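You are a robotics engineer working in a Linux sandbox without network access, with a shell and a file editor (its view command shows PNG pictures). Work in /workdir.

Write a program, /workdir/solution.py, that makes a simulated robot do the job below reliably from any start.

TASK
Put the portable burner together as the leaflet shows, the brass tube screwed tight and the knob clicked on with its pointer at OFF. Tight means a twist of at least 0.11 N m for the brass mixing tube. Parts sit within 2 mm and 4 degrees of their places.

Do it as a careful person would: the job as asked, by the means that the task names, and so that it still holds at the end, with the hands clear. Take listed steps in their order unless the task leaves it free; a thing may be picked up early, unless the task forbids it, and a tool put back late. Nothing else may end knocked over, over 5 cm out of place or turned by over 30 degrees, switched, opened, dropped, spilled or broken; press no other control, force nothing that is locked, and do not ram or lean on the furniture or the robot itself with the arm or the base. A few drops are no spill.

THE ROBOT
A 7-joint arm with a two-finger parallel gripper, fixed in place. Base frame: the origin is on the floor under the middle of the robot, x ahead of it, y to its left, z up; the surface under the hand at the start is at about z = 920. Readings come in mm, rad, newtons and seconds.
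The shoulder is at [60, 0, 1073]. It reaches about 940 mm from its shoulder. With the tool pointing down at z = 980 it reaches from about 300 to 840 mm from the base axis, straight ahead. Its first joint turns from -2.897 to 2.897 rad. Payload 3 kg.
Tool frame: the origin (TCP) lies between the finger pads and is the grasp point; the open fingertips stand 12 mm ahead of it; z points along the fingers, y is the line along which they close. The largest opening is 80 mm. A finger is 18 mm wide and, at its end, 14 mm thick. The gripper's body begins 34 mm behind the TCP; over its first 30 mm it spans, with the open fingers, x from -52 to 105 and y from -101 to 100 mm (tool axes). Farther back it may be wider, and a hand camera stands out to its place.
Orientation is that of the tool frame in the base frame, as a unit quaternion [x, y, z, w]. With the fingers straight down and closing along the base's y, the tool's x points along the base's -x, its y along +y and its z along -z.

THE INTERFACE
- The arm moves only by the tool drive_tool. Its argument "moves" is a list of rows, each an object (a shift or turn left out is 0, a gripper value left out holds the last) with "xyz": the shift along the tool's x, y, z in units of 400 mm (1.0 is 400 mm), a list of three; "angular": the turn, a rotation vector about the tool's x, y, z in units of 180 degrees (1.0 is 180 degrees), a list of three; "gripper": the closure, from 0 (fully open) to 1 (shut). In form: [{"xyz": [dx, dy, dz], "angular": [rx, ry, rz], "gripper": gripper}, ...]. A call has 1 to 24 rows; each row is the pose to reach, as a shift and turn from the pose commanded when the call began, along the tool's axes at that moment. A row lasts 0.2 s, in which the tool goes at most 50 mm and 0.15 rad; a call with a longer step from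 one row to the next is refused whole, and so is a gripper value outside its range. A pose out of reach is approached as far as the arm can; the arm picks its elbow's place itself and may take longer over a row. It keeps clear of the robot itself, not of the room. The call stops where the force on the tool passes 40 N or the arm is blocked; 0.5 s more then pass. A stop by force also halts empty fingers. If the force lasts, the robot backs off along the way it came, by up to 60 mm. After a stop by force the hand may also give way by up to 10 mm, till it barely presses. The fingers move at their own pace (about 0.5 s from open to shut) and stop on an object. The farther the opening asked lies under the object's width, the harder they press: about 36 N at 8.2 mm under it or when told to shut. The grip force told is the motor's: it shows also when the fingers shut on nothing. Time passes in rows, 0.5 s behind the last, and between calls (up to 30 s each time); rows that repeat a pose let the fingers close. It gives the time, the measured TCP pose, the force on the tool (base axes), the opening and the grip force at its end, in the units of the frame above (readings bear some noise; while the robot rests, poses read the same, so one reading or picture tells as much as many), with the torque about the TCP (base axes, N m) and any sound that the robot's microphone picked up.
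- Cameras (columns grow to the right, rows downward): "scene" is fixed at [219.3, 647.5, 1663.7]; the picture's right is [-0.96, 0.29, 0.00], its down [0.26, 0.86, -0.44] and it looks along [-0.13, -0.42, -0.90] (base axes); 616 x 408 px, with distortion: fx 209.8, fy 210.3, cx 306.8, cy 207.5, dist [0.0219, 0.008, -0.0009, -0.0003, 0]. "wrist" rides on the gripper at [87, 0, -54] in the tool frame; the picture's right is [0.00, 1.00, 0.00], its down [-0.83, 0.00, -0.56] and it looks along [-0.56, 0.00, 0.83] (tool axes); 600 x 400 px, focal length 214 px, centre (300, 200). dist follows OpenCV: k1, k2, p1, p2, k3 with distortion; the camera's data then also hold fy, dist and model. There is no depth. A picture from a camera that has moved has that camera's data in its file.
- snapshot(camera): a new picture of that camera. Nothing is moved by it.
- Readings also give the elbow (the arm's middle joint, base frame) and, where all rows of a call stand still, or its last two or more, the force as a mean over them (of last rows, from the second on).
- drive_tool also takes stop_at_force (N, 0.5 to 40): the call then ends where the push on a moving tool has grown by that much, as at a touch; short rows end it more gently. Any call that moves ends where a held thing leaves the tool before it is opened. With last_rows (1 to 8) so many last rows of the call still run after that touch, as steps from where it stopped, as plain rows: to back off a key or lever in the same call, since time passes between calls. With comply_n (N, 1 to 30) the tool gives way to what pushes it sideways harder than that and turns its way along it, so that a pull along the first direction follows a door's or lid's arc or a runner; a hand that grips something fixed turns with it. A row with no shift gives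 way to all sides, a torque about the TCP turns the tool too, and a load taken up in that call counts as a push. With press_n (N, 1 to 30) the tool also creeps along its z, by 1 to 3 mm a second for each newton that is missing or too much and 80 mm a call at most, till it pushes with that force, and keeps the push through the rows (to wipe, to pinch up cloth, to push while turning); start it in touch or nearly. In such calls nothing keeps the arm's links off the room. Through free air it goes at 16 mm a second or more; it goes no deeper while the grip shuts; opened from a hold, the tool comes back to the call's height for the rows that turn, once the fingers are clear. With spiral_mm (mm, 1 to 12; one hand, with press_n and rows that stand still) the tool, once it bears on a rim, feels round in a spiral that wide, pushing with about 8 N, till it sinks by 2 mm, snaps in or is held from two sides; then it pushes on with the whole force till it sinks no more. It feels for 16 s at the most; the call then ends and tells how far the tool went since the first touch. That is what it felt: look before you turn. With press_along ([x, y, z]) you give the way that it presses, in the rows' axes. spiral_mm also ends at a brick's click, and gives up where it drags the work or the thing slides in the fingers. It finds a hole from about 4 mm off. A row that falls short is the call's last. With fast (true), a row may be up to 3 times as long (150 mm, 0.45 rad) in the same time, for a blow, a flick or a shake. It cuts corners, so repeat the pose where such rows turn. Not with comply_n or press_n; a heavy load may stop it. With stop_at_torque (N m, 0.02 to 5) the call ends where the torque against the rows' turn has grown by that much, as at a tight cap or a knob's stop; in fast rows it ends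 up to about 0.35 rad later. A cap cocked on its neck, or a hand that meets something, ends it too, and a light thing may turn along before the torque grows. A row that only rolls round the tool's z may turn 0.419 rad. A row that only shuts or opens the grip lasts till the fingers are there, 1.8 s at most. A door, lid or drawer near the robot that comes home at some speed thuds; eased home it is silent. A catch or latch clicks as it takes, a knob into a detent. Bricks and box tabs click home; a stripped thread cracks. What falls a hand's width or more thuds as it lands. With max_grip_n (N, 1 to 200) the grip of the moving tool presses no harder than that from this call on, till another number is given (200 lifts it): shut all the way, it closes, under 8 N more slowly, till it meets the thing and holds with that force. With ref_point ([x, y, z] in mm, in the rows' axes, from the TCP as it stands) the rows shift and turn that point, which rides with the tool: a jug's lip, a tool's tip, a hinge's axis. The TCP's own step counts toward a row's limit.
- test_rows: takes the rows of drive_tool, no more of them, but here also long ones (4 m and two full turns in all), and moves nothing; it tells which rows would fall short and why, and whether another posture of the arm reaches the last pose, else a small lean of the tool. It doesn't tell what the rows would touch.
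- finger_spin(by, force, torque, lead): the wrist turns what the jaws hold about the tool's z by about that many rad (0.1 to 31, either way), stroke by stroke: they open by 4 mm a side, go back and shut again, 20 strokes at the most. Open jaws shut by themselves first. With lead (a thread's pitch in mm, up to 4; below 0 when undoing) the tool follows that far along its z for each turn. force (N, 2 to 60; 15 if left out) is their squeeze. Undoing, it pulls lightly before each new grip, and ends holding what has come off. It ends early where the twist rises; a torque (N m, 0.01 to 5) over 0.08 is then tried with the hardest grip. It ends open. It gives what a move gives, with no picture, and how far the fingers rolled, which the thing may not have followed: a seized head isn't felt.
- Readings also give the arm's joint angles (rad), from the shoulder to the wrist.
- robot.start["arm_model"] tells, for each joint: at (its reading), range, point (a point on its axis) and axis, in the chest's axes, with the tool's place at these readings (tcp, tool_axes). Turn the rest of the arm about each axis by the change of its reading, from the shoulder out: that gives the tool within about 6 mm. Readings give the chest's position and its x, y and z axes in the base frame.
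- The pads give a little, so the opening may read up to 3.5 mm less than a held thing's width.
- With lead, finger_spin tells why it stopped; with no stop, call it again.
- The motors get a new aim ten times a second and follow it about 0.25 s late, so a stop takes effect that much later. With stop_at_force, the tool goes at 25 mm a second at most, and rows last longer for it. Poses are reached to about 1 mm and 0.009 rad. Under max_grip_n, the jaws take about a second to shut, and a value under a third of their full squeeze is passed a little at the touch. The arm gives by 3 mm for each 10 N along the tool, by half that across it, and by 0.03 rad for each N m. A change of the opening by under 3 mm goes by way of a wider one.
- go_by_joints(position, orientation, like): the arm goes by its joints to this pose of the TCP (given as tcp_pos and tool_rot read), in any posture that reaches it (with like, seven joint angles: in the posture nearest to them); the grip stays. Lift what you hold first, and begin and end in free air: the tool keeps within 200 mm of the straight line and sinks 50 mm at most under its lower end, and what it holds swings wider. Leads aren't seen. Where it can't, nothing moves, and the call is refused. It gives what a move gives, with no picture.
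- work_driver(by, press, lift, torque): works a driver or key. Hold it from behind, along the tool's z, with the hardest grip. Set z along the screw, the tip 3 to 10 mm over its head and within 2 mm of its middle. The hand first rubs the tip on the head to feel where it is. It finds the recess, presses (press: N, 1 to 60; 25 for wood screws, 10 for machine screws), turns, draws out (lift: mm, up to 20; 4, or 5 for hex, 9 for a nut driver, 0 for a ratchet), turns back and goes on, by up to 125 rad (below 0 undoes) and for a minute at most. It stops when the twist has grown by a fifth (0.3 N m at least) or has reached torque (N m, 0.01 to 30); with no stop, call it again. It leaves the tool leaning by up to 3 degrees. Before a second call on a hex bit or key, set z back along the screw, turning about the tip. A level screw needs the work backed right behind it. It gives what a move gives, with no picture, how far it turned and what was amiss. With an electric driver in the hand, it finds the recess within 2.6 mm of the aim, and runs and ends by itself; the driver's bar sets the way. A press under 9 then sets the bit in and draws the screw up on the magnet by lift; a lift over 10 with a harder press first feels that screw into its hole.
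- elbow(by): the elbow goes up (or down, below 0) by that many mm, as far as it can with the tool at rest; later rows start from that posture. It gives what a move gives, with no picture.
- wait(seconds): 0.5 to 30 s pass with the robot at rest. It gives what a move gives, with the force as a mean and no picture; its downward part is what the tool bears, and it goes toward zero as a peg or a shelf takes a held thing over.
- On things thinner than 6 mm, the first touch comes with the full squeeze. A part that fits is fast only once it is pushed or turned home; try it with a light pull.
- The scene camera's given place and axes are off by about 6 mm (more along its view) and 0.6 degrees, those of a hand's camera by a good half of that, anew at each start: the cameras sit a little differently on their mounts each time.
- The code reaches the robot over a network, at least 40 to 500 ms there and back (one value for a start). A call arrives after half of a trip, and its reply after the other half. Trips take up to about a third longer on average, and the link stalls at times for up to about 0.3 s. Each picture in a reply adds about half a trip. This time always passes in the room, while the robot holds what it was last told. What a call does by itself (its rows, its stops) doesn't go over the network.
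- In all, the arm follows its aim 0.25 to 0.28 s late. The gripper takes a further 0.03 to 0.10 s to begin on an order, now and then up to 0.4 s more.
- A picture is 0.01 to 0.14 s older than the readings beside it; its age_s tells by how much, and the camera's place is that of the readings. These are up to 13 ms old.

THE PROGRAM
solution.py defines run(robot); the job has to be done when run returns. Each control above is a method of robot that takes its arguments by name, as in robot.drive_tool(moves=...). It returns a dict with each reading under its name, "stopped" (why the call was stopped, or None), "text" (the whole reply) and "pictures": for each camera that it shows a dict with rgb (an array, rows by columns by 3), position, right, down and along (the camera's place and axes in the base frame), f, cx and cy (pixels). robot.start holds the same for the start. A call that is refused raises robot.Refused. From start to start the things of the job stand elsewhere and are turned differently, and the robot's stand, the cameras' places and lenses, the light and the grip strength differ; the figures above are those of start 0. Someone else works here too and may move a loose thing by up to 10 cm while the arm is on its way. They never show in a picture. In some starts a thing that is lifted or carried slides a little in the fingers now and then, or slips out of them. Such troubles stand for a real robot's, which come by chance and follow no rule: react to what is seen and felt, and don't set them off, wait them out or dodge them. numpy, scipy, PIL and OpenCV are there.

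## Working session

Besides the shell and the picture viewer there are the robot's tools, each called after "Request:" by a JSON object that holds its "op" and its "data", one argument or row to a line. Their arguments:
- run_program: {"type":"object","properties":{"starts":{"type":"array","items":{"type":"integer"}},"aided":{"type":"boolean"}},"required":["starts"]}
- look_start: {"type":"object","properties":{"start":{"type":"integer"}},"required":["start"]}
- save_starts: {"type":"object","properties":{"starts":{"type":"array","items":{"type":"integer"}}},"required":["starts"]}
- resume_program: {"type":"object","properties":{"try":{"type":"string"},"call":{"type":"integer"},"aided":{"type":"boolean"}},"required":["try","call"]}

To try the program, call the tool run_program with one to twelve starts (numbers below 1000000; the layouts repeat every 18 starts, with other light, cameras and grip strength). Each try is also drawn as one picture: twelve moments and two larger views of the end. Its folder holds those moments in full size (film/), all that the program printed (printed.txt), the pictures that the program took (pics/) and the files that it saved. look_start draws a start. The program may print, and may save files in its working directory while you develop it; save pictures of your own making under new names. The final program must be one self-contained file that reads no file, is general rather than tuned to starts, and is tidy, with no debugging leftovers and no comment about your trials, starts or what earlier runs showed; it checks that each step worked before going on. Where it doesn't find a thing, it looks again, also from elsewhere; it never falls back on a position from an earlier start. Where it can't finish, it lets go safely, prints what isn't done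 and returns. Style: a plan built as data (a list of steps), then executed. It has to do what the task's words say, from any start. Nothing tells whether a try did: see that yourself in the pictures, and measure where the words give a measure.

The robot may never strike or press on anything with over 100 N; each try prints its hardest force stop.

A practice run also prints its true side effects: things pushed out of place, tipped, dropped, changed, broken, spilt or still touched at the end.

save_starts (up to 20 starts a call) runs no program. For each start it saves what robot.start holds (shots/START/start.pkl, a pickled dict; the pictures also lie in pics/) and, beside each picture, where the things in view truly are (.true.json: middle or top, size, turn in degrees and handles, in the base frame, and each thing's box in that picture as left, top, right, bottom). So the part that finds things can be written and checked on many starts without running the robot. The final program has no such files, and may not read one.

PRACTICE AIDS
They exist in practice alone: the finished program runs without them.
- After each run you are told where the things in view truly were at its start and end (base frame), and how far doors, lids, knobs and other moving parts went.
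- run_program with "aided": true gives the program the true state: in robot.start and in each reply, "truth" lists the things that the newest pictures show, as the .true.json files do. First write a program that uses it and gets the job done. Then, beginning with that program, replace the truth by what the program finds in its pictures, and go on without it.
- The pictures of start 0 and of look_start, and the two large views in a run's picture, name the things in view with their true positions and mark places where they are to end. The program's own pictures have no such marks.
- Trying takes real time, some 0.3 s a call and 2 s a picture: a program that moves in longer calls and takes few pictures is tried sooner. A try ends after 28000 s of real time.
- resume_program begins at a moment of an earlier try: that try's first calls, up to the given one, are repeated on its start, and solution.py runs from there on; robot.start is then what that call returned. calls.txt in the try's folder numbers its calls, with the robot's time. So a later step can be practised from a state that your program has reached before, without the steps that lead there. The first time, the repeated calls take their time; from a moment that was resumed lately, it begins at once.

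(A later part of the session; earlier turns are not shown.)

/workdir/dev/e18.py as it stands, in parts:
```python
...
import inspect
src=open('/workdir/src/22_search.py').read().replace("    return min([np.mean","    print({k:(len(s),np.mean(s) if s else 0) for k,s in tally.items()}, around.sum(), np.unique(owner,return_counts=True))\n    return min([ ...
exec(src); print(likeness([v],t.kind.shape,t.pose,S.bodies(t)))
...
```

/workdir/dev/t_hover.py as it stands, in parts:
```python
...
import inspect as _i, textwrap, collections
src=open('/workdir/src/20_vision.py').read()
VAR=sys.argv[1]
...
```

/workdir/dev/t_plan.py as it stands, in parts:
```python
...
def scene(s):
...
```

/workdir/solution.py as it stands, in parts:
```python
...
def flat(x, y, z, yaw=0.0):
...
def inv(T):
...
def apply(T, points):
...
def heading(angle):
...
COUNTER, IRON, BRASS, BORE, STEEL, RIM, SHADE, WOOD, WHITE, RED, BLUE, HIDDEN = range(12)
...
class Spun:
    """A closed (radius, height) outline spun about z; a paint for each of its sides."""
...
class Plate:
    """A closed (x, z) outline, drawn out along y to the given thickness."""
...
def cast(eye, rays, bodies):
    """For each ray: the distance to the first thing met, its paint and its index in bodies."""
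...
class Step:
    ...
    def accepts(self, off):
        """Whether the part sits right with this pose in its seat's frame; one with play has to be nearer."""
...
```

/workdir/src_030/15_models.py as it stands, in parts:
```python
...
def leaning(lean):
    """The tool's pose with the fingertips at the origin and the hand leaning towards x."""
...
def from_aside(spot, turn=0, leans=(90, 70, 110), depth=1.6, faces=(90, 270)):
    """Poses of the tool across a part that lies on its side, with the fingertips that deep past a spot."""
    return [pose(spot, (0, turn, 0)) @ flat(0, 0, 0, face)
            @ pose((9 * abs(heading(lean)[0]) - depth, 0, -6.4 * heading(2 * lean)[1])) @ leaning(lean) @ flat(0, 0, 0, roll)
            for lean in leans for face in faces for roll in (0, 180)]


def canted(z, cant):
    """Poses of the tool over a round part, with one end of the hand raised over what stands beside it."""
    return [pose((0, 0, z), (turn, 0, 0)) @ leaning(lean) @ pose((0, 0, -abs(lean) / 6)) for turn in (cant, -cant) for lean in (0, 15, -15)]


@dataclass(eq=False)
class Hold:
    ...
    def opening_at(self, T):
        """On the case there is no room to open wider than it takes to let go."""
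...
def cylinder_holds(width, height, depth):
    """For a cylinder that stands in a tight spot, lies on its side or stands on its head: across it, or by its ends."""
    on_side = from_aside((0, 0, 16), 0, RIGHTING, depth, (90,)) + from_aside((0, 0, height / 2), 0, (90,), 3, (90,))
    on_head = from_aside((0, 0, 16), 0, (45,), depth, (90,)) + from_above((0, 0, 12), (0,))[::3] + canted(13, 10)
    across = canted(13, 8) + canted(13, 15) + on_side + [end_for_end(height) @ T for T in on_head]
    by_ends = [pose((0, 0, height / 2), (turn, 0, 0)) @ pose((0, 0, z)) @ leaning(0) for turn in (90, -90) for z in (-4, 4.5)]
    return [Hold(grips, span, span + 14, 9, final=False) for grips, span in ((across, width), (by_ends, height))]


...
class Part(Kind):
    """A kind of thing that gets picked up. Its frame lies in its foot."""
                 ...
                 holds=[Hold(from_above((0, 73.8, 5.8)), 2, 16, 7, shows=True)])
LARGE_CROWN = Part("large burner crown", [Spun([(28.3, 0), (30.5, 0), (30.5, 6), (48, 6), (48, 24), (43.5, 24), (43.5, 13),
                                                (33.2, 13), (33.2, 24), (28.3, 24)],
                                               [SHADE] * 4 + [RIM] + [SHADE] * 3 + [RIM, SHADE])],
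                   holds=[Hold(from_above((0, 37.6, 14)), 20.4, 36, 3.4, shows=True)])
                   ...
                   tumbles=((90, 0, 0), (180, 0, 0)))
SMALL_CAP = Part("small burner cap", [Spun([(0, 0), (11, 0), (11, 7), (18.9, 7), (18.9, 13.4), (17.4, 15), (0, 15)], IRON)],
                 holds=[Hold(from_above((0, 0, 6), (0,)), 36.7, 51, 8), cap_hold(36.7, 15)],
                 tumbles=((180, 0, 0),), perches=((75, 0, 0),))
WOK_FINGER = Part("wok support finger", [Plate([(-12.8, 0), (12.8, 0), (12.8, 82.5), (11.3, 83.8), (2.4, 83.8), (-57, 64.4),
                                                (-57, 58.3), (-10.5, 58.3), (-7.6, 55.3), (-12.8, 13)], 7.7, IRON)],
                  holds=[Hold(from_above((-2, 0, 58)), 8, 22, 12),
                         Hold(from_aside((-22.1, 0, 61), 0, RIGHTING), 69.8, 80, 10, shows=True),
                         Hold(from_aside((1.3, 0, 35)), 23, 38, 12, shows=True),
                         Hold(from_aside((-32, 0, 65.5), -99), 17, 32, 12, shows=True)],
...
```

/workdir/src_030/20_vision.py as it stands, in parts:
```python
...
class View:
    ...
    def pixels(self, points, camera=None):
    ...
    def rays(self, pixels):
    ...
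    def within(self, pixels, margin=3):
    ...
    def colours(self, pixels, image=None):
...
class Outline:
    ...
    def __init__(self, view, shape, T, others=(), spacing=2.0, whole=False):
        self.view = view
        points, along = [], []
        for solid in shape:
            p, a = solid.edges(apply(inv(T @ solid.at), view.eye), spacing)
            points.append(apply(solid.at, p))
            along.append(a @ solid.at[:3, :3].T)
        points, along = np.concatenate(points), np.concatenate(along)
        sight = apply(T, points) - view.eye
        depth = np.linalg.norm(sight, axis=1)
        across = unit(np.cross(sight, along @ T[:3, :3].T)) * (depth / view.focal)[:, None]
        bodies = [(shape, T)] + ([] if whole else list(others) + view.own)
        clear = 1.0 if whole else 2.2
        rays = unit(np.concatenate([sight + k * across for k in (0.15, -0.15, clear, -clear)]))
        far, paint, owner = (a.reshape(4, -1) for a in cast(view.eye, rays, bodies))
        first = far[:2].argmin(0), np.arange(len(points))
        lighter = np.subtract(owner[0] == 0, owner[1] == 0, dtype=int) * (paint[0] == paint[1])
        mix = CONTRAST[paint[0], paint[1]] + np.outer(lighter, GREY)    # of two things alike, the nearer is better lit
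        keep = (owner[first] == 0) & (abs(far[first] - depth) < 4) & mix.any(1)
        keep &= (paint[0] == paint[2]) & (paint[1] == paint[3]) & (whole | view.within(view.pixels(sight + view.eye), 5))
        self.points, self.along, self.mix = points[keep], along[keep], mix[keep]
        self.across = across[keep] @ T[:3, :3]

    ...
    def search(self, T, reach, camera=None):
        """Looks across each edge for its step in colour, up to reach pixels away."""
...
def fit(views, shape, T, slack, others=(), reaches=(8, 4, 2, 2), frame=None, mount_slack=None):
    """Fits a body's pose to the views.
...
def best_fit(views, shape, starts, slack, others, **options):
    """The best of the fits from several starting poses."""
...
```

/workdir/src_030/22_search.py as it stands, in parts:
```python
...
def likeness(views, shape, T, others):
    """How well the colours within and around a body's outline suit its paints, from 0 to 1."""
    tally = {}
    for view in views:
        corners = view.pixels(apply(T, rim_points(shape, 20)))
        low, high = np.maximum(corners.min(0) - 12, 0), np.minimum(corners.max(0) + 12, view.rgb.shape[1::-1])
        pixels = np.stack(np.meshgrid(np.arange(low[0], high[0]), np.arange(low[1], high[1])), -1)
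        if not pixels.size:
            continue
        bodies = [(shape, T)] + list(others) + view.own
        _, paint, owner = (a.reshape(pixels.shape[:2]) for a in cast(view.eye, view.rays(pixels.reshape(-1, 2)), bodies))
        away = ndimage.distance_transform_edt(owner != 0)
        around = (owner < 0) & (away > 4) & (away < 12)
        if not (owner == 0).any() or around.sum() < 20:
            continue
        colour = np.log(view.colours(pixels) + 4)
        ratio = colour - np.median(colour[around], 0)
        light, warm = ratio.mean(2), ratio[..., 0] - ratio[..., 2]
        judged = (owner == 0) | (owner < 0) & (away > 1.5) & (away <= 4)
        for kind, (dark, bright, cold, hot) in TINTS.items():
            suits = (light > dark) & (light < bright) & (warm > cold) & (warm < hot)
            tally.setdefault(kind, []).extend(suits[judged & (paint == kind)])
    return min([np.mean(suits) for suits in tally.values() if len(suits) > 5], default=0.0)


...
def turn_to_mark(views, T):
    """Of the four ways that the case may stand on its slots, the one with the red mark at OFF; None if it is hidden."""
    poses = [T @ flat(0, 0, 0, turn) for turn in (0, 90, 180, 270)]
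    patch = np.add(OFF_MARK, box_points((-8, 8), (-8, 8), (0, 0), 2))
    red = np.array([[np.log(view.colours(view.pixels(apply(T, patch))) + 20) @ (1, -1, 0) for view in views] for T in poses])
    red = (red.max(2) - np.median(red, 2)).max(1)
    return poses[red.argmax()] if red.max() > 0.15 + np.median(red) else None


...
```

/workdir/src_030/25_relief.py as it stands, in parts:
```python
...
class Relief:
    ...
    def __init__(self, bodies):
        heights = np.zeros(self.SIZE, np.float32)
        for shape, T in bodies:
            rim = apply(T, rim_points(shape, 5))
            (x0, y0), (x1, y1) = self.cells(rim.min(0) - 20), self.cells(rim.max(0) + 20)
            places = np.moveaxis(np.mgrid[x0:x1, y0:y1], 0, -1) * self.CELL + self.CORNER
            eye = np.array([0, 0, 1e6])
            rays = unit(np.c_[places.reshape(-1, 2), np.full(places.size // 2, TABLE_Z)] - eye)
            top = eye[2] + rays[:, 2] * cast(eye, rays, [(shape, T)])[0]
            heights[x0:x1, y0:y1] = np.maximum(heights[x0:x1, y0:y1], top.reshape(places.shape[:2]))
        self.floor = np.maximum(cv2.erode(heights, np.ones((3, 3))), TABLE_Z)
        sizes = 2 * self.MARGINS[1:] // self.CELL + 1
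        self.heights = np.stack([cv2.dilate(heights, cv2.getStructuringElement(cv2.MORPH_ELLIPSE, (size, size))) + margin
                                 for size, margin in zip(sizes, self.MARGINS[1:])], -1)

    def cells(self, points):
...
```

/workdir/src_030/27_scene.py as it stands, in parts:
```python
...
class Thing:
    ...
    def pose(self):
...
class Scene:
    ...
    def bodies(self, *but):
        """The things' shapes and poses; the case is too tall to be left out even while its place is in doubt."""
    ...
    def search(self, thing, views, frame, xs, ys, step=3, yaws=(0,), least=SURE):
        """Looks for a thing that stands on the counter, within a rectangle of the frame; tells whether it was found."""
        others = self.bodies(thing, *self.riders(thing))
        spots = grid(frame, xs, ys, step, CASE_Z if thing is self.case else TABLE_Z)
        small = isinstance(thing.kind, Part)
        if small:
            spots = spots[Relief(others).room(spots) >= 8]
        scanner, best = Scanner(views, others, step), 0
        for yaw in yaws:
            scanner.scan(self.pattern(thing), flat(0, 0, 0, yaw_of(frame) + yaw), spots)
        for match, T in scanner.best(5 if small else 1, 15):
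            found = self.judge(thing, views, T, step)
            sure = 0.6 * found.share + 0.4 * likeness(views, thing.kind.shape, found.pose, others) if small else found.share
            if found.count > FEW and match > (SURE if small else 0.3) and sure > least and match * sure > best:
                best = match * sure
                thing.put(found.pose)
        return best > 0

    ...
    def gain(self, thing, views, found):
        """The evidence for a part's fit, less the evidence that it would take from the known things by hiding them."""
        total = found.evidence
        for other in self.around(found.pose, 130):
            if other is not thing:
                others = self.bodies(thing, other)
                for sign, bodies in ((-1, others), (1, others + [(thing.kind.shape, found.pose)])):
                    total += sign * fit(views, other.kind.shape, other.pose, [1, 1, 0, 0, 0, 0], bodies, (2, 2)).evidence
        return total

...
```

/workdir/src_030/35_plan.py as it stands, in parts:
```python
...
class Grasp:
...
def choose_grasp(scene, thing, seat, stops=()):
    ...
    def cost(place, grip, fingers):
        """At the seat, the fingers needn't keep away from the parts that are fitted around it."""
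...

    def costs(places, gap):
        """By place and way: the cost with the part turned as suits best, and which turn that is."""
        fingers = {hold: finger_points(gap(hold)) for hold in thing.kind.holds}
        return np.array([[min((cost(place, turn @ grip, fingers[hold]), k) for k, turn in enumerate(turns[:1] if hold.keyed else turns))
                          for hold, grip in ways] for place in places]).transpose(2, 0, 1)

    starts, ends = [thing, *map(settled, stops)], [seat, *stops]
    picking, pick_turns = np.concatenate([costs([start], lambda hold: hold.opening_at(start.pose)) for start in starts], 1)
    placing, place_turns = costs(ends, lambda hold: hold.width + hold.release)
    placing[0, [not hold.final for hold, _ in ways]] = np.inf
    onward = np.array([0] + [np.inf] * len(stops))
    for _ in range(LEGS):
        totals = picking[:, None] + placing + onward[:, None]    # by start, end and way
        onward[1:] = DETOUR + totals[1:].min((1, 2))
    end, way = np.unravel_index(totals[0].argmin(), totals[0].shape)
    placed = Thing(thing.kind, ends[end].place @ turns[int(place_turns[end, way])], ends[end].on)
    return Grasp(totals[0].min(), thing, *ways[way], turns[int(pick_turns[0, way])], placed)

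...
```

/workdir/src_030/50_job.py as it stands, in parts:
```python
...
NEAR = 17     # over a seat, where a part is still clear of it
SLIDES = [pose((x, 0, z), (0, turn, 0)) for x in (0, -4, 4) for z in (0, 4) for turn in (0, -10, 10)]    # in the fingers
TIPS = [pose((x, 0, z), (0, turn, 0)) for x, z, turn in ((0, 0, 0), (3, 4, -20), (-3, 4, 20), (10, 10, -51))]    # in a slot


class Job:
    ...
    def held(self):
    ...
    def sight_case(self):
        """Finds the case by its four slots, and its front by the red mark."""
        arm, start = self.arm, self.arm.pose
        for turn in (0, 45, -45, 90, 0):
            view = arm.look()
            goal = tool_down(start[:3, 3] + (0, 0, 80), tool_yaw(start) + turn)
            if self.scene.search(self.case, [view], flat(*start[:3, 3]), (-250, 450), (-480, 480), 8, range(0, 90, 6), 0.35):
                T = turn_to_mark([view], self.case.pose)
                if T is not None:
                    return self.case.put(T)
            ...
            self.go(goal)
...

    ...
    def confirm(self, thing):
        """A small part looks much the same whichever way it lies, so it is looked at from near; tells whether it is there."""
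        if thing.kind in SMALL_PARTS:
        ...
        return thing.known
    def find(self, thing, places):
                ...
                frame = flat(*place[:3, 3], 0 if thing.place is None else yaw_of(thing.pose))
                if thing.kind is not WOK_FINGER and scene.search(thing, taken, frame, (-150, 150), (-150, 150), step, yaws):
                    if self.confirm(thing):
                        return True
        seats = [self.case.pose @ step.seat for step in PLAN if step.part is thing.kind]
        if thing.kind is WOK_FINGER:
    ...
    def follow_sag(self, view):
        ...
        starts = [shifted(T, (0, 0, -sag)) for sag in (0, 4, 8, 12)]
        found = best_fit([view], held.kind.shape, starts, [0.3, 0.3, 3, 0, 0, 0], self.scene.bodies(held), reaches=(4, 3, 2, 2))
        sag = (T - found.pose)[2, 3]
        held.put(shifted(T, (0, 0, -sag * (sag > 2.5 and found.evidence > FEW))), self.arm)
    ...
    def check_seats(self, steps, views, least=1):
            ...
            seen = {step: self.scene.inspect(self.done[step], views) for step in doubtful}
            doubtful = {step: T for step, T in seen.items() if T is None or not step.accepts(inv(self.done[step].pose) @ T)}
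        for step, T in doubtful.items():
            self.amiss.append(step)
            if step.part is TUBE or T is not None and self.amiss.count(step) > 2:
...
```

```bash
cd /workdir; python - <<'EOF'
import re
def sub(f, a, b):
    s = open(f).read(); assert s.count(a) == 1, (f, a, s.count(a)); open(f, 'w').write(s.replace(a, b))
m='src/15_models.py'
sub(m, '''            @ pose((9 * abs(heading(lean)[0]) - depth, 0, -6.4 * heading(2 * lean)[1])) @ leaning(lean) @ flat(0, 0, 0, roll)
''', '''            @ pose((9 * abs(heading(lean)[0]) - depth, 0, -6.4 * heading(2 * lean)[1]))
            @ leaning(lean) @ flat(0, 0, 0, roll)
''')
sub(m, '''    return [pose((0, 0, z), (turn, 0, 0)) @ leaning(lean) @ pose((0, 0, -abs(lean) / 6)) for turn in (cant, -cant) for lean in (0, 15, -15)]
''', '''    return [pose((0, 0, z), (turn, 0, 0)) @ leaning(lean) @ pose((0, 0, -abs(lean) / 6))
            for turn in (cant, -cant) for lean in (0, 15, -15)]
''')
sub(m, '''    by_ends = [pose((0, 0, height / 2), (turn, 0, 0)) @ pose((0, 0, z)) @ leaning(0) for turn in (90, -90) for z in (-4, 4.5)]
''', '''    by_ends = [pose((0, 0, height / 2), (turn, 0, 0)) @ pose((0, 0, z)) @ leaning(0)
               for turn in (90, -90) for z in (-4, 4.5)]
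''')
sub(m, '''LARGE_CROWN = Part("large burner crown", [Spun([(28.3, 0), (30.5, 0), (30.5, 6), (48, 6), (48, 24), (43.5, 24), (43.5, 13),
                                                (33.2, 13), (33.2, 24), (28.3, 24)],
''', '''LARGE_CROWN = Part("large burner crown", [Spun([(28.3, 0), (30.5, 0), (30.5, 6), (48, 6), (48, 24), (43.5, 24),
                                                (43.5, 13), (33.2, 13), (33.2, 24), (28.3, 24)],
''')
sub(m, '''SMALL_CAP = Part("small burner cap", [Spun([(0, 0), (11, 0), (11, 7), (18.9, 7), (18.9, 13.4), (17.4, 15), (0, 15)], IRON)],
''', '''SMALL_CAP = Part("small burner cap", [Spun([(0, 0), (11, 0), (11, 7), (18.9, 7), (18.9, 13.4), (17.4, 15), (0, 15)],
                                           IRON)],
''')
sub(m, '''WOK_FINGER = Part("wok support finger", [Plate([(-12.8, 0), (12.8, 0), (12.8, 82.5), (11.3, 83.8), (2.4, 83.8), (-57, 64.4),
                                                (-57, 58.3), (-10.5, 58.3), (-7.6, 55.3), (-12.8, 13)], 7.7, IRON)],
''', '''WOK_FINGER = Part("wok support finger", [Plate([(-12.8, 0), (12.8, 0), (12.8, 82.5), (11.3, 83.8), (2.4, 83.8),
                                                (-57, 64.4), (-57, 58.3), (-10.5, 58.3), (-7.6, 55.3), (-12.8, 13)],
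                                               7.7, IRON)],
''')
sub('src/20_vision.py', '''        keep &= (paint[0] == paint[2]) & (paint[1] == paint[3]) & (whole | view.within(view.pixels(sight + view.eye), 5))
''', '''        keep &= (paint[0] == paint[2]) & (paint[1] == paint[3])
        keep &= whole | view.within(view.pixels(sight + view.eye), 5)
''')
s='src/22_search.py'
sub(s, '''        _, paint, owner = (a.reshape(pixels.shape[:2]) for a in cast(view.eye, view.rays(pixels.reshape(-1, 2)), bodies))
''', '''        rays = view.rays(pixels.reshape(-1, 2))
        _, paint, owner = (a.reshape(pixels.shape[:2]) for a in cast(view.eye, rays, bodies))
''')
sub(s, '''    red = np.array([[np.log(view.colours(view.pixels(apply(T, patch))) + 20) @ (1, -1, 0) for view in views] for T in poses])
''', '''    red = np.array([[np.log(view.colours(view.pixels(apply(T, patch))) + 20) @ (1, -1, 0) for view in views]
                    for T in poses])
''')
sub('src/25_relief.py', '''        self.heights = np.stack([cv2.dilate(heights, cv2.getStructuringElement(cv2.MORPH_ELLIPSE, (size, size))) + margin
                                 for size, margin in zip(sizes, self.MARGINS[1:])], -1)
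''', '''        grown = [cv2.dilate(heights, cv2.getStructuringElement(cv2.MORPH_ELLIPSE, (size, size))) for size in sizes]
        self.heights = np.stack(grown, -1) + self.MARGINS[1:]
''')
s='src/27_scene.py'
sub(s, '''            sure = 0.6 * found.share + 0.4 * likeness(views, thing.kind.shape, found.pose, others) if small else found.share
''', '''            sure = found.share
            if small:
                sure = 0.6 * sure + 0.4 * likeness(views, thing.kind.shape, found.pose, others)
''')
sub(s, '''                    total += sign * fit(views, other.kind.shape, other.pose, [1, 1, 0, 0, 0, 0], bodies, (2, 2)).evidence
''', '''                    refit = fit(views, other.kind.shape, other.pose, [1, 1, 0, 0, 0, 0], bodies, (2, 2))
                    total += sign * refit.evidence
''')
s='src/35_plan.py'
sub(s, '''        return np.array([[min((cost(place, turn @ grip, fingers[hold]), k) for k, turn in enumerate(turns[:1] if hold.keyed else turns))
                          for hold, grip in ways] for place in places]).transpose(2, 0, 1)
''', '''        return np.array([[min((cost(place, turn @ grip, fingers[hold]), k)
                              for k, turn in enumerate(turns[:1] if hold.keyed else turns))
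                          for hold, grip in ways] for place in places]).transpose(2, 0, 1)
''')
sub(s, '''    picking, pick_turns = np.concatenate([costs([start], lambda hold: hold.opening_at(start.pose)) for start in starts], 1)
''', '''    picking, pick_turns = np.concatenate([costs([start], lambda hold: hold.opening_at(start.pose))
                                          for start in starts], 1)
''')
s='src/50_job.py'
sub(s, '''SLIDES = [pose((x, 0, z), (0, turn, 0)) for x in (0, -4, 4) for z in (0, 4) for turn in (0, -10, 10)]    # in the fingers
TIPS = [pose((x, 0, z), (0, turn, 0)) for x, z, turn in ((0, 0, 0), (3, 4, -20), (-3, 4, 20), (10, 10, -51))]    # in a slot
''', '''
# The ways in which a part may slide in the fingers, and in which a wok support finger may tip in a slot.
SLIDES = [pose((x, 0, z), (0, turn, 0)) for x in (0, -4, 4) for z in (0, 4) for turn in (0, -10, 10)]
TIPS = [pose((x, 0, z), (0, turn, 0)) for x, z, turn in ((0, 0, 0), (3, 4, -20), (-3, 4, 20), (10, 10, -51))]
''')
sub(s, '''            if self.scene.search(self.case, [view], flat(*start[:3, 3]), (-250, 450), (-480, 480), 8, range(0, 90, 6), 0.35):
''', '''            if self.scene.search(self.case, [view], frame, (-250, 450), (-480, 480), 8, range(0, 90, 6), 0.35):
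''')
sub(s, '''        arm, start = self.arm, self.arm.pose
        for turn in (0, 45''', '''        arm, start = self.arm, self.arm.pose
        frame = flat(*start[:3, 3])
        for turn in (0, 45''')
sub(s, '''"""A small part looks much the same whichever way it lies, so it is looked at from near; tells whether it is there."""''',
 '''"""Takes a near look at a small part, to see which way it lies; tells whether the thing is there."""''')
sub(s, '''                if thing.kind is not WOK_FINGER and scene.search(thing, taken, frame, (-150, 150), (-150, 150), step, yaws):
                    if self.confirm(thing):
                        return True
''', '''                if (thing.kind is not WOK_FINGER
                        and scene.search(thing, taken, frame, (-150, 150), (-150, 150), step, yaws)
                        and self.confirm(thing)):
                    return True
''')
sub(s, '''        found = best_fit([view], held.kind.shape, starts, [0.3, 0.3, 3, 0, 0, 0], self.scene.bodies(held), reaches=(4, 3, 2, 2))
''', '''        others = self.scene.bodies(held)
        found = best_fit([view], held.kind.shape, starts, [0.3, 0.3, 3, 0, 0, 0], others, reaches=(4, 3, 2, 2))
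''')
sub(s, '''            doubtful = {step: T for step, T in seen.items() if T is None or not step.accepts(inv(self.done[step].pose) @ T)}
''', '''            doubtful = {step: T for step, T in seen.items()
                        if T is None or not step.accepts(inv(self.done[step].pose) @ T)}
''')
EOF
awk 'length>120 {print FILENAME": "FNR": "length}' src/*.py
cat src/*.py > solution.py
python - <<'EOF'
import ast, re
src = open('/workdir/solution.py').read()
tree = ast.parse(src)
names = set()
for n in ast.walk(tree):
    if isinstance(n, (ast.FunctionDef, ast.ClassDef)): names.add(n.name)
    if isinstance(n, ast.Assign):
        for t in n.targets:
            for x in ast.walk(t):
                if isinstance(x, ast.Name): names.add(x.id)
                if isinstance(x, ast.Attribute): names.add(x.attr)
    if isinstance(n, (ast.Import, ast.ImportFrom)):
        for a in n.names: names.add(a.asname or a.name)
print([n for n in sorted(names) if len(re.findall(r'\b'+n+r'\b', src)) < 2])
# unused locals
for f in ast.walk(tree):
    if isinstance(f, ast.FunctionDef):
        st = {x.id for x in ast.walk(f) if isinstance(x, ast.Name) and isinstance(x.ctx, ast.Store)} | {a.arg for a in f.args.args}
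        ld = {x.id for x in ast.walk(f) if isinstance(x, ast.Name) and isinstance(x.ctx, ast.Load)}
        u = st - ld - {'_', 'self'}
        if u: print(f.name, u)
EOF
export OMP_NUM_THREADS=1; python -c "import solution; print('ok')"; wc solution.py; grep -n "open(\|pickle\|truth" solution.py
```

```text
['run']
edges {'eye'}
ok
 1718 10604 82713 solution.py
```

Request:
{"op": "run_program", "data": {
  "starts": [100,101,102,103,104,105,106,107,108,109,110,111],
  "aided": false
}}

```text
start 100: the program ran to its end; ended at 700 s after 337 calls; force stops 0; side effects: none; picture: runs/031_start100/film.png
truly, at the start (base frame, mm): portable burner case middle [435.0, 386.0, 957.0], turned -45.0 degrees; drip ring middle [199.0, 468.0, 928.0], turned -46.0 degrees; large burner crown middle [100.0, 627.0, 932.0], turned 157.0 degrees; cap ring middle [-8.0, 748.0, 927.0], turned 44.0 degrees; small burner crown middle [562.0, 86.0, 934.0], turned 90.0 degrees; small burner cap middle [688.0, 60.0, 927.0], turned 122.0 degrees; wok support finger middle [630.0, 302.0, 974.0], turned 106.0 degrees; wok support finger middle [682.0, 317.0, 974.0], turned 106.0 degrees; wok support finger middle [661.0, 196.0, 974.0], turned -74.0 degrees; wok support finger middle [712.0, 211.0, 974.0], turned -74.0 degrees; brass mixing tube middle [574.0, 173.0, 934.0], turned 26.0 degrees; gas knob middle [619.0, 48.0, 931.0], turned 134.0 degrees
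truly, at the end (base frame, mm): portable burner case middle [436.0, 386.0, 957.0], turned -45.0 degrees; drip ring middle [450.0, 400.0, 986.0], turned -59.0 degrees; large burner crown middle [449.0, 399.0, 994.0], turned 116.0 degrees; cap ring middle [448.0, 400.0, 1007.0], turned -41.0 degrees; small burner crown middle [450.0, 399.0, 1012.0], turned 160.0 degrees; small burner cap middle [450.0, 399.0, 1028.0], turned -128.0 degrees; wok support finger middle [529.0, 400.0, 1020.0], turned 0.0 degrees; wok support finger middle [449.0, 480.0, 1020.0], turned 90.0 degrees; wok support finger middle [450.0, 321.0, 1020.0], turned -90.0 degrees; wok support finger middle [370.0, 400.0, 1020.0], turned -179.0 degrees; gas knob middle [366.0, 316.0, 991.0], turned -45.0 degrees; finger rest middle [671.0, 256.0, 932.0], turned -74.0 degrees; portable burner leaflet middle [771.0, 467.0, 1053.0], turned -47.0 degrees
Trying again: stopped in row 16: the held thing left the tool.
Trying again: the fingers met something.
Trying again: the fingers met something.
The burner is put together.

start 101: the program ran to its end; ended at 579 s after 271 calls; force stops 0; side effects: none; picture: runs/031_start101/film.png
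truly, at the start (base frame, mm): portable burner case middle [501.0, 0.0, 957.0], turned -90.0 degrees; drip ring middle [431.0, 254.0, 928.0], turned -90.0 degrees; large burner crown middle [489.0, 402.0, 932.0], turned 4.0 degrees; cap ring middle [434.0, 540.0, 927.0], turned 141.0 degrees; small burner crown middle [484.0, -322.0, 934.0], turned 34.0 degrees; small burner cap middle [484.0, -173.0, 927.0], turned 5.0 degrees; wok support finger middle [624.0, -188.0, 974.0], turned 79.0 degrees; wok support finger middle [677.0, -198.0, 974.0], turned 79.0 degrees; wok support finger middle [603.0, -296.0, 974.0], turned -101.0 degrees; wok support finger middle [655.0, -307.0, 974.0], turned -101.0 degrees; brass mixing tube middle [384.0, -173.0, 934.0], turned -104.0 degrees; gas knob middle [441.0, -257.0, 931.0], turned -73.0 degrees
truly, at the end (base frame, mm): portable burner case middle [500.0, 0.0, 957.0], turned -90.0 degrees; drip ring middle [519.0, 0.0, 986.0], turned -109.0 degrees; large burner crown middle [519.0, 0.0, 994.0], turned -35.0 degrees; cap ring middle [520.0, -1.0, 1007.0], turned 81.0 degrees; small burner crown middle [518.0, 0.0, 1012.0], turned 69.0 degrees; small burner cap middle [518.0, 0.0, 1028.0], turned -31.0 degrees; wok support finger middle [575.0, 56.0, 1020.0], turned 45.0 degrees; wok support finger middle [576.0, -57.0, 1020.0], turned -45.0 degrees; wok support finger middle [463.0, 57.0, 1020.0], turned 135.0 degrees; wok support finger middle [463.0, -57.0, 1020.0], turned -135.0 degrees; gas knob middle [401.0, 0.0, 991.0], turned -90.0 degrees; finger rest middle [639.0, -247.0, 932.0], turned -101.0 degrees
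Trying again: the knob has come loose.
The burner is put together.

start 102: the program ran to its end; ended at 537 s after 258 calls; force stops 0; side effects: none; picture: runs/031_start102/film.png
truly, at the start (base frame, mm): portable burner case middle [441.0, 377.0, 957.0], turned -45.0 degrees; drip ring middle [222.0, 473.0, 928.0], turned -46.0 degrees; large burner crown middle [118.0, 592.0, 932.0], turned 20.0 degrees; cap ring middle [18.0, 717.0, 927.0], turned -15.0 degrees; small burner crown middle [614.0, 35.0, 934.0], turned -89.0 degrees; small burner cap middle [698.0, 143.0, 927.0], turned 137.0 degrees; wok support finger middle [670.0, 285.0, 974.0], turned 137.0 degrees; wok support finger middle [707.0, 325.0, 974.0], turned 137.0 degrees; wok support finger middle [751.0, 209.0, 974.0], turned -43.0 degrees; wok support finger middle [788.0, 249.0, 974.0], turned -43.0 degrees; brass mixing tube middle [572.0, 245.0, 934.0], turned -91.0 degrees; gas knob middle [650.0, 88.0, 931.0], turned 57.0 degrees; finger rest middle [729.0, 267.0, 932.0], turned -43.0 degrees
truly, at the end (base frame, mm): portable burner case middle [441.0, 377.0, 957.0], turned -45.0 degrees; drip ring middle [455.0, 391.0, 986.0], turned -61.0 degrees; large burner crown middle [455.0, 390.0, 994.0], turned -20.0 degrees; cap ring middle [454.0, 390.0, 1007.0], turned -61.0 degrees; small burner crown middle [455.0, 389.0, 1012.0], turned -88.0 degrees; small burner cap middle [455.0, 390.0, 1028.0], turned 167.0 degrees; wok support finger middle [454.0, 311.0, 1020.0], turned -90.0 degrees; wok support finger middle [375.0, 390.0, 1020.0], turned 180.0 degrees; wok support finger middle [535.0, 389.0, 1020.0], turned 0.0 degrees; wok support finger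 middle [455.0, 470.0, 1020.0], turned 90.0 degrees; gas knob middle [371.0, 307.0, 991.0], turned -45.0 degrees; finger rest middle [728.0, 267.0, 932.0], turned -43.0 degrees; portable burner leaflet middle [833.0, 475.0, 1053.0], turned -46.0 degrees
The burner is put together.

start 103: the program ran to its end; ended at 517 s after 247 calls; force stops 0; side effects: none; picture: runs/031_start103/film.png
truly, at the start (base frame, mm): portable burner case middle [587.0, -11.0, 957.0], turned -94.0 degrees; drip ring middle [482.0, 244.0, 928.0], turned -1.0 degrees; large burner crown middle [501.0, 409.0, 932.0], turned -124.0 degrees; cap ring middle [478.0, 618.0, 927.0], turned -96.0 degrees; small burner crown middle [702.0, -263.0, 934.0], turned 26.0 degrees; small burner cap middle [687.0, -404.0, 927.0], turned -33.0 degrees; wok support finger middle [541.0, -209.0, 974.0], turned 94.0 degrees; wok support finger middle [594.0, -204.0, 974.0], turned 94.0 degrees; wok support finger middle [549.0, -319.0, 974.0], turned -86.0 degrees; wok support finger middle [603.0, -315.0, 974.0], turned -86.0 degrees; brass mixing tube middle [429.0, -180.0, 934.0], turned -112.0 degrees; gas knob middle [461.0, -333.0, 931.0], turned -125.0 degrees; finger rest middle [572.0, -262.0, 932.0], turned -86.0 degrees
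truly, at the end (base frame, mm): portable burner case middle [587.0, -11.0, 957.0], turned -94.0 degrees; drip ring middle [606.0, -13.0, 986.0], turned -21.0 degrees; large burner crown middle [606.0, -12.0, 994.0], turned -168.0 degrees; cap ring middle [606.0, -12.0, 1007.0], turned -152.0 degrees; small burner crown middle [607.0, -13.0, 1012.0], turned -89.0 degrees; small burner cap middle [607.0, -13.0, 1028.0], turned 81.0 degrees; wok support finger middle [666.0, 39.0, 1020.0], turned 41.0 degrees; wok support finger middle [658.0, -73.0, 1020.0], turned -49.0 degrees; wok support finger middle [554.0, 47.0, 1020.0], turned 131.0 degrees; wok support finger middle [546.0, -65.0, 1020.0], turned -139.0 degrees; gas knob middle [489.0, -4.0, 991.0], turned -94.0 degrees; finger rest middle [572.0, -262.0, 932.0], turned -86.0 degrees; portable burner leaflet middle [943.0, -220.0, 1053.0], turned -108.0 degrees
The burner is put together.

start 104: the program ran to its end; ended at 689 s after 326 calls; force stops 0; side effects: none; picture: runs/031_start104/film.png
truly, at the start (base frame, mm): portable burner case middle [451.0, 0.0, 957.0], turned -90.0 degrees; drip ring middle [365.0, 244.0, 928.0], turned -9.0 degrees; large burner crown middle [386.0, 429.0, 932.0], turned -105.0 degrees; cap ring middle [432.0, 593.0, 927.0], turned 5.0 degrees; small burner crown middle [337.0, -256.0, 934.0], turned 168.0 degrees; small burner cap middle [442.0, -173.0, 927.0], turned 110.0 degrees; wok support finger middle [538.0, -244.0, 974.0], turned 116.0 degrees; wok support finger middle [586.0, -220.0, 974.0], turned 116.0 degrees; wok support finger middle [587.0, -343.0, 974.0], turned -64.0 degrees; wok support finger middle [636.0, -319.0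, 974.0], turned -64.0 degrees; brass mixing tube middle [366.0, -162.0, 934.0], turned -13.0 degrees; gas knob middle [407.0, -330.0, 931.0], turned -84.0 degrees
truly, at the end (base frame, mm): portable burner case middle [450.0, 1.0, 957.0], turned -90.0 degrees; drip ring middle [468.0, 2.0, 986.0], turned -74.0 degrees; large burner crown middle [469.0, 0.0, 994.0], turned -160.0 degrees; cap ring middle [468.0, 1.0, 1007.0], turned -50.0 degrees; small burner crown middle [468.0, 1.0, 1012.0], turned -149.0 degrees; small burner cap middle [468.0, 0.0, 1028.0], turned 76.0 degrees; wok support finger middle [413.0, -55.0, 1020.0], turned -135.0 degrees; wok support finger middle [412.0, 57.0, 1020.0], turned 135.0 degrees; wok support finger middle [524.0, -55.0, 1020.0], turned -45.0 degrees; wok support finger middle [525.0, 58.0, 1020.0], turned 45.0 degrees; gas knob middle [351.0, 1.0, 991.0], turned -90.0 degrees; finger rest middle [586.0, -282.0, 932.0], turned -63.0 degrees
Trying again: it is not where it was.
Trying again: stopped in row 1: the held thing left the tool.
Trying again: it doesn't go into its place.
The burner is put together.

start 105: the program ran to its end; ended at 514 s after 245 calls; force stops 0; side effects: none; picture: runs/031_start105/film.png
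truly, at the start (base frame, mm): portable burner case middle [400.0, 411.0, 957.0], turned -47.0 degrees; drip ring middle [209.0, 551.0, 928.0], turned -53.0 degrees; large burner crown middle [99.0, 660.0, 932.0], turned -48.0 degrees; cap ring middle [9.0, 772.0, 927.0], turned -94.0 degrees; small burner crown middle [717.0, 470.0, 934.0], turned -23.0 degrees; small burner cap middle [536.0, 267.0, 927.0], turned -58.0 degrees; wok support finger middle [618.0, 289.0, 974.0], turned 143.0 degrees; wok support finger middle [650.0, 332.0, 974.0], turned 143.0 degrees; wok support finger middle [707.0, 223.0, 974.0], turned -37.0 degrees; wok support finger middle [740.0, 266.0, 974.0], turned -37.0 degrees; brass mixing tube middle [452.0, 243.0, 934.0], turned -43.0 degrees; gas knob middle [613.0, 200.0, 931.0], turned 42.0 degrees
truly, at the end (base frame, mm): portable burner case middle [400.0, 411.0, 957.0], turned -47.0 degrees; drip ring middle [414.0, 424.0, 986.0], turned -63.0 degrees; large burner crown middle [413.0, 424.0, 994.0], turned -81.0 degrees; cap ring middle [413.0, 424.0, 1007.0], turned -139.0 degrees; small burner crown middle [413.0, 423.0, 1012.0], turned 27.0 degrees; small burner cap middle [413.0, 423.0, 1028.0], turned -123.0 degrees; wok support finger middle [410.0, 344.0, 1020.0], turned -92.0 degrees; wok support finger middle [334.0, 427.0, 1020.0], turned 178.0 degrees; wok support finger middle [493.0, 420.0, 1020.0], turned -1.0 degrees; wok support finger middle [417.0, 503.0, 1020.0], turned 88.0 degrees; gas knob middle [327.0, 343.0, 991.0], turned -47.0 degrees; finger rest middle [679.0, 277.0, 932.0], turned -36.0 degrees
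The burner is put together.

start 106: the program ran to its end; ended at 509 s after 246 calls; force stops 0; side effects: none; picture: runs/031_start106/film.png
truly, at the start (base frame, mm): portable burner case middle [452.0, -102.0, 957.0], turned -90.0 degrees; drip ring middle [422.0, 148.0, 928.0], turned 100.0 degrees; large burner crown middle [481.0, 320.0, 932.0], turned -89.0 degrees; cap ring middle [406.0, 519.0, 927.0], turned 26.0 degrees; small burner crown middle [334.0, -343.0, 934.0], turned -106.0 degrees; small burner cap middle [445.0, -299.0, 927.0], turned 171.0 degrees; wok support finger middle [546.0, -308.0, 974.0], turned 86.0 degrees; wok support finger middle [600.0, -312.0, 974.0], turned 86.0 degrees; wok support finger middle [537.0, -419.0, 974.0], turned -94.0 degrees; wok support finger middle [591.0, -423.0, 974.0], turned -94.0 degrees; brass mixing tube middle [388.0, -324.0, 934.0], turned 161.0 degrees; gas knob middle [362.0, -413.0, 931.0], turned -94.0 degrees; finger rest middle [569.0, -366.0, 932.0], turned -94.0 degrees
truly, at the end (base frame, mm): portable burner case middle [452.0, -102.0, 957.0], turned -90.0 degrees; drip ring middle [472.0, -102.0, 986.0], turned 82.0 degrees; large burner crown middle [471.0, -101.0, 994.0], turned -104.0 degrees; cap ring middle [471.0, -102.0, 1007.0], turned -44.0 degrees; small burner crown middle [471.0, -102.0, 1012.0], turned -61.0 degrees; small burner cap middle [471.0, -101.0, 1028.0], turned 140.0 degrees; wok support finger middle [528.0, -46.0, 1020.0], turned 45.0 degrees; wok support finger middle [529.0, -158.0, 1020.0], turned -45.0 degrees; wok support finger middle [414.0, -46.0, 1020.0], turned 135.0 degrees; wok support finger middle [415.0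, -159.0, 1020.0], turned -134.0 degrees; gas knob middle [353.0, -102.0, 991.0], turned -90.0 degrees; finger rest middle [569.0, -366.0, 932.0], turned -94.0 degrees
The burner is put together.

start 107: the program ran to its end; ended at 617 s after 285 calls; force stops 0; side effects: none; picture: runs/031_start107/film.png
truly, at the start (base frame, mm): portable burner case middle [492.0, -103.0, 957.0], turned -86.0 degrees; drip ring middle [451.0, 137.0, 928.0], turned -87.0 degrees; large burner crown middle [467.0, 314.0, 932.0], turned -124.0 degrees; cap ring middle [408.0, 467.0, 927.0], turned -67.0 degrees; small burner crown middle [403.0, -352.0, 934.0], turned 47.0 degrees; small burner cap middle [731.0, -449.0, 927.0], turned -138.0 degrees; wok support finger middle [541.0, -332.0, 974.0], turned 95.0 degrees; wok support finger middle [595.0, -328.0, 974.0], turned 95.0 degrees; wok support finger middle [551.0, -443.0, 974.0], turned -85.0 degrees; wok support finger middle [604.0, -438.0, 974.0], turned -85.0 degrees; brass mixing tube middle [392.0, -288.0, 934.0], turned 62.0 degrees; gas knob middle [474.0, -480.0, 931.0], turned -83.0 degrees; finger rest middle [573.0, -385.0, 932.0], turned -85.0 degrees
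truly, at the end (base frame, mm): portable burner case middle [492.0, -102.0, 957.0], turned -86.0 degrees; drip ring middle [511.0, -101.0, 986.0], turned -117.0 degrees; large burner crown middle [511.0, -101.0, 994.0], turned -174.0 degrees; cap ring middle [512.0, -101.0, 1007.0], turned -132.0 degrees; small burner crown middle [511.0, -101.0, 1012.0], turned 82.0 degrees; small burner cap middle [510.0, -100.0, 1028.0], turned -73.0 degrees; wok support finger middle [458.0, -160.0, 1020.0], turned -131.0 degrees; wok support finger middle [451.0, -49.0, 1020.0], turned 139.0 degrees; wok support finger middle [571.0, -153.0, 1020.0], turned -41.0 degrees; wok support finger middle [564.0, -41.0, 1020.0], turned 49.0 degrees; gas knob middle [393.0, -109.0, 991.0], turned -87.0 degrees; finger rest middle [573.0, -385.0, 932.0], turned -85.0 degrees
The burner is put together.

start 108: the program ran to its end; ended at 797 s after 346 calls; force stops 0; side effects: none; picture: runs/031_start108/film.png
truly, at the start (base frame, mm): portable burner case middle [542.0, -50.0, 957.0], turned -83.0 degrees; drip ring middle [543.0, 207.0, 928.0], turned -84.0 degrees; large burner crown middle [496.0, 376.0, 932.0], turned 84.0 degrees; cap ring middle [495.0, 557.0, 927.0], turned 71.0 degrees; small burner crown middle [437.0, -436.0, 934.0], turned 0.0 degrees; small burner cap middle [457.0, -278.0, 927.0], turned -173.0 degrees; wok support finger middle [641.0, -287.0, 974.0], turned 91.0 degrees; wok support finger middle [695.0, -286.0, 974.0], turned 91.0 degrees; wok support finger middle [643.0, -398.0, 974.0], turned -89.0 degrees; wok support finger middle [697.0, -397.0, 974.0], turned -89.0 degrees; brass mixing tube middle [566.0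, -389.0, 934.0], turned -72.0 degrees; gas knob middle [505.0, -366.0, 931.0], turned -157.0 degrees; finger rest middle [669.0, -342.0, 932.0], turned -89.0 degrees
truly, at the end (base frame, mm): portable burner case middle [541.0, -49.0, 957.0], turned -83.0 degrees; drip ring middle [559.0, -47.0, 986.0], turned -119.0 degrees; large burner crown middle [559.0, -47.0, 994.0], turned 37.0 degrees; cap ring middle [561.0, -47.0, 1007.0], turned 11.0 degrees; small burner crown middle [560.0, -47.0, 1012.0], turned 105.0 degrees; small burner cap middle [560.0, -47.0, 1028.0], turned -177.0 degrees; wok support finger middle [510.0, -108.0, 1020.0], turned -128.0 degrees; wok support finger middle [498.0, 3.0, 1020.0], turned 142.0 degrees; wok support finger middle [622.0, -97.0, 1020.0], turned -38.0 degrees; wok support finger middle [608.0, 15.0, 1020.0], turned 52.0 degrees; gas knob middle [442.0, -60.0, 991.0], turned -84.0 degrees; finger rest middle [668.0, -342.0, 932.0], turned -89.0 degrees; portable burner leaflet middle [914.0, -226.0, 1053.0], turned -104.0 degrees
Trying again: stopped in row 10: the held thing left the tool.
Trying again: stopped in row 7: the held thing left the tool.
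The burner is put together.

start 109: the program ran to its end; ended at 545 s after 277 calls; force stops 0; side effects: none; picture: runs/031_start109/film.png
truly, at the start (base frame, mm): portable burner case middle [438.0, 34.0, 957.0], turned -92.0 degrees; drip ring middle [419.0, 263.0, 928.0], turned -80.0 degrees; large burner crown middle [428.0, 440.0, 932.0], turned 70.0 degrees; cap ring middle [432.0, 574.0, 927.0], turned 6.0 degrees; small burner crown middle [446.0, -144.0, 934.0], turned 121.0 degrees; small burner cap middle [351.0, -272.0, 927.0], turned -118.0 degrees; wok support finger middle [511.0, -174.0, 974.0], turned 90.0 degrees; wok support finger middle [565.0, -173.0, 974.0], turned 90.0 degrees; wok support finger middle [511.0, -285.0, 974.0], turned -90.0 degrees; wok support finger middle [565.0, -284.0, 974.0], turned -90.0 degrees; brass mixing tube middle [361.0, -135.0, 934.0], turned 93.0 degrees; gas knob middle [451.0, -230.0, 931.0], turned -62.0 degrees; finger rest middle [538.0, -229.0, 932.0], turned -90.0 degrees; portable burner leaflet middle [779.0, -136.0, 1053.0], turned -103.0 degrees
truly, at the end (base frame, mm): portable burner case middle [438.0, 34.0, 957.0], turned -92.0 degrees; drip ring middle [458.0, 33.0, 986.0], turned -90.0 degrees; large burner crown middle [458.0, 33.0, 994.0], turned 26.0 degrees; cap ring middle [457.0, 34.0, 1007.0], turned -43.0 degrees; small burner crown middle [458.0, 33.0, 1012.0], turned -159.0 degrees; small burner cap middle [458.0, 33.0, 1028.0], turned -73.0 degrees; wok support finger middle [399.0, -21.0, 1020.0], turned -136.0 degrees; wok support finger middle [402.0, 92.0, 1020.0], turned 134.0 degrees; wok support finger middle [512.0, -25.0,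 1020.0], turned -47.0 degrees; wok support finger middle [515.0, 88.0, 1020.0], turned 43.0 degrees; gas knob middle [339.0, 37.0, 991.0], turned -91.0 degrees; finger rest middle [539.0, -229.0, 932.0], turned -90.0 degrees; portable burner leaflet middle [779.0, -136.0, 1053.0], turned -103.0 degrees
The burner is put together.

start 110: the program ran to its end; ended at 623 s after 274 calls; force stops 0; side effects: none; picture: runs/031_start110/film.png
truly, at the start (base frame, mm): portable burner case middle [505.0, 52.0, 957.0], turned -85.0 degrees; drip ring middle [437.0, 279.0, 928.0], turned -88.0 degrees; large burner crown middle [437.0, 434.0, 932.0], turned -76.0 degrees; cap ring middle [429.0, 580.0, 927.0], turned 100.0 degrees; small burner crown middle [745.0, -241.0, 934.0], turned -150.0 degrees; small burner cap middle [376.0, -228.0, 927.0], turned 143.0 degrees; wok support finger middle [556.0, -194.0, 974.0], turned 98.0 degrees; wok support finger middle [610.0, -187.0, 974.0], turned 98.0 degrees; wok support finger middle [572.0, -304.0, 974.0], turned -82.0 degrees; wok support finger middle [625.0, -297.0, 974.0], turned -82.0 degrees; brass mixing tube middle [440.0, -134.0, 934.0], turned -80.0 degrees; gas knob middle [491.0, -243.0, 931.0], turned 166.0 degrees
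truly, at the end (base frame, mm): portable burner case middle [504.0, 53.0, 957.0], turned -85.0 degrees; drip ring middle [524.0, 55.0, 986.0], turned -102.0 degrees; large burner crown middle [523.0, 54.0, 994.0], turned -116.0 degrees; cap ring middle [523.0, 55.0, 1007.0], turned 51.0 degrees; small burner crown middle [523.0, 55.0, 1012.0], turned -129.0 degrees; small burner cap middle [522.0, 55.0, 1028.0], turned -176.0 degrees; wok support finger middle [473.0, -6.0, 1020.0], turned -130.0 degrees; wok support finger middle [462.0, 106.0, 1020.0], turned 140.0 degrees; wok support finger middle [585.0, 3.0, 1020.0], turned -40.0 degrees; wok support finger middle [574.0, 115.0, 1020.0], turned 50.0 degrees; gas knob middle [406.0, 44.0, 991.0], turned -85.0 degrees; finger rest middle [591.0, -245.0, 932.0], turned -82.0 degrees
Trying again: the fingers didn't close on it.
The burner is put together.

start 111: the program ran to its end; ended at 523 s after 263 calls; force stops 0; side effects: none; picture: runs/031_start111/film.png
truly, at the start (base frame, mm): portable burner case middle [410.0, 350.0, 957.0], turned -49.0 degrees; drip ring middle [213.0, 479.0, 928.0], turned 51.0 degrees; large burner crown middle [72.0, 569.0, 932.0], turned -38.0 degrees; cap ring middle [2.0, 699.0, 927.0], turned 157.0 degrees; small burner crown middle [633.0, 164.0, 934.0], turned -116.0 degrees; small burner cap middle [458.0, 147.0, 927.0], turned 19.0 degrees; wok support finger middle [671.0, 301.0, 974.0], turned 123.0 degrees; wok support finger middle [716.0, 330.0, 974.0], turned 123.0 degrees; wok support finger middle [731.0, 208.0, 974.0], turned -57.0 degrees; wok support finger middle [777.0, 237.0, 974.0], turned -57.0 degrees; brass mixing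 tube middle [554.0, 153.0, 934.0], turned -2.0 degrees; gas knob middle [734.0, 93.0, 931.0], turned -79.0 degrees
truly, at the end (base frame, mm): portable burner case middle [408.0, 350.0, 957.0], turned -49.0 degrees; drip ring middle [422.0, 362.0, 986.0], turned 38.0 degrees; large burner crown middle [423.0, 362.0, 994.0], turned -81.0 degrees; cap ring middle [423.0, 362.0, 1007.0], turned 107.0 degrees; small burner crown middle [423.0, 362.0, 1012.0], turned -85.0 degrees; small burner cap middle [423.0, 362.0, 1028.0], turned 10.0 degrees; wok support finger middle [502.0, 357.0, 1020.0], turned -4.0 degrees; wok support finger middle [344.0, 368.0, 1020.0], turned 176.0 degrees; wok support finger middle [417.0, 283.0, 1020.0], turned -94.0 degrees; wok support finger middle [428.0, 442.0, 1020.0], turned 86.0 degrees; gas knob middle [334.0, 285.0, 991.0], turned -50.0 degrees; finger rest middle [724.0, 269.0, 932.0], turned -57.0 degrees
The burner is put together.
```

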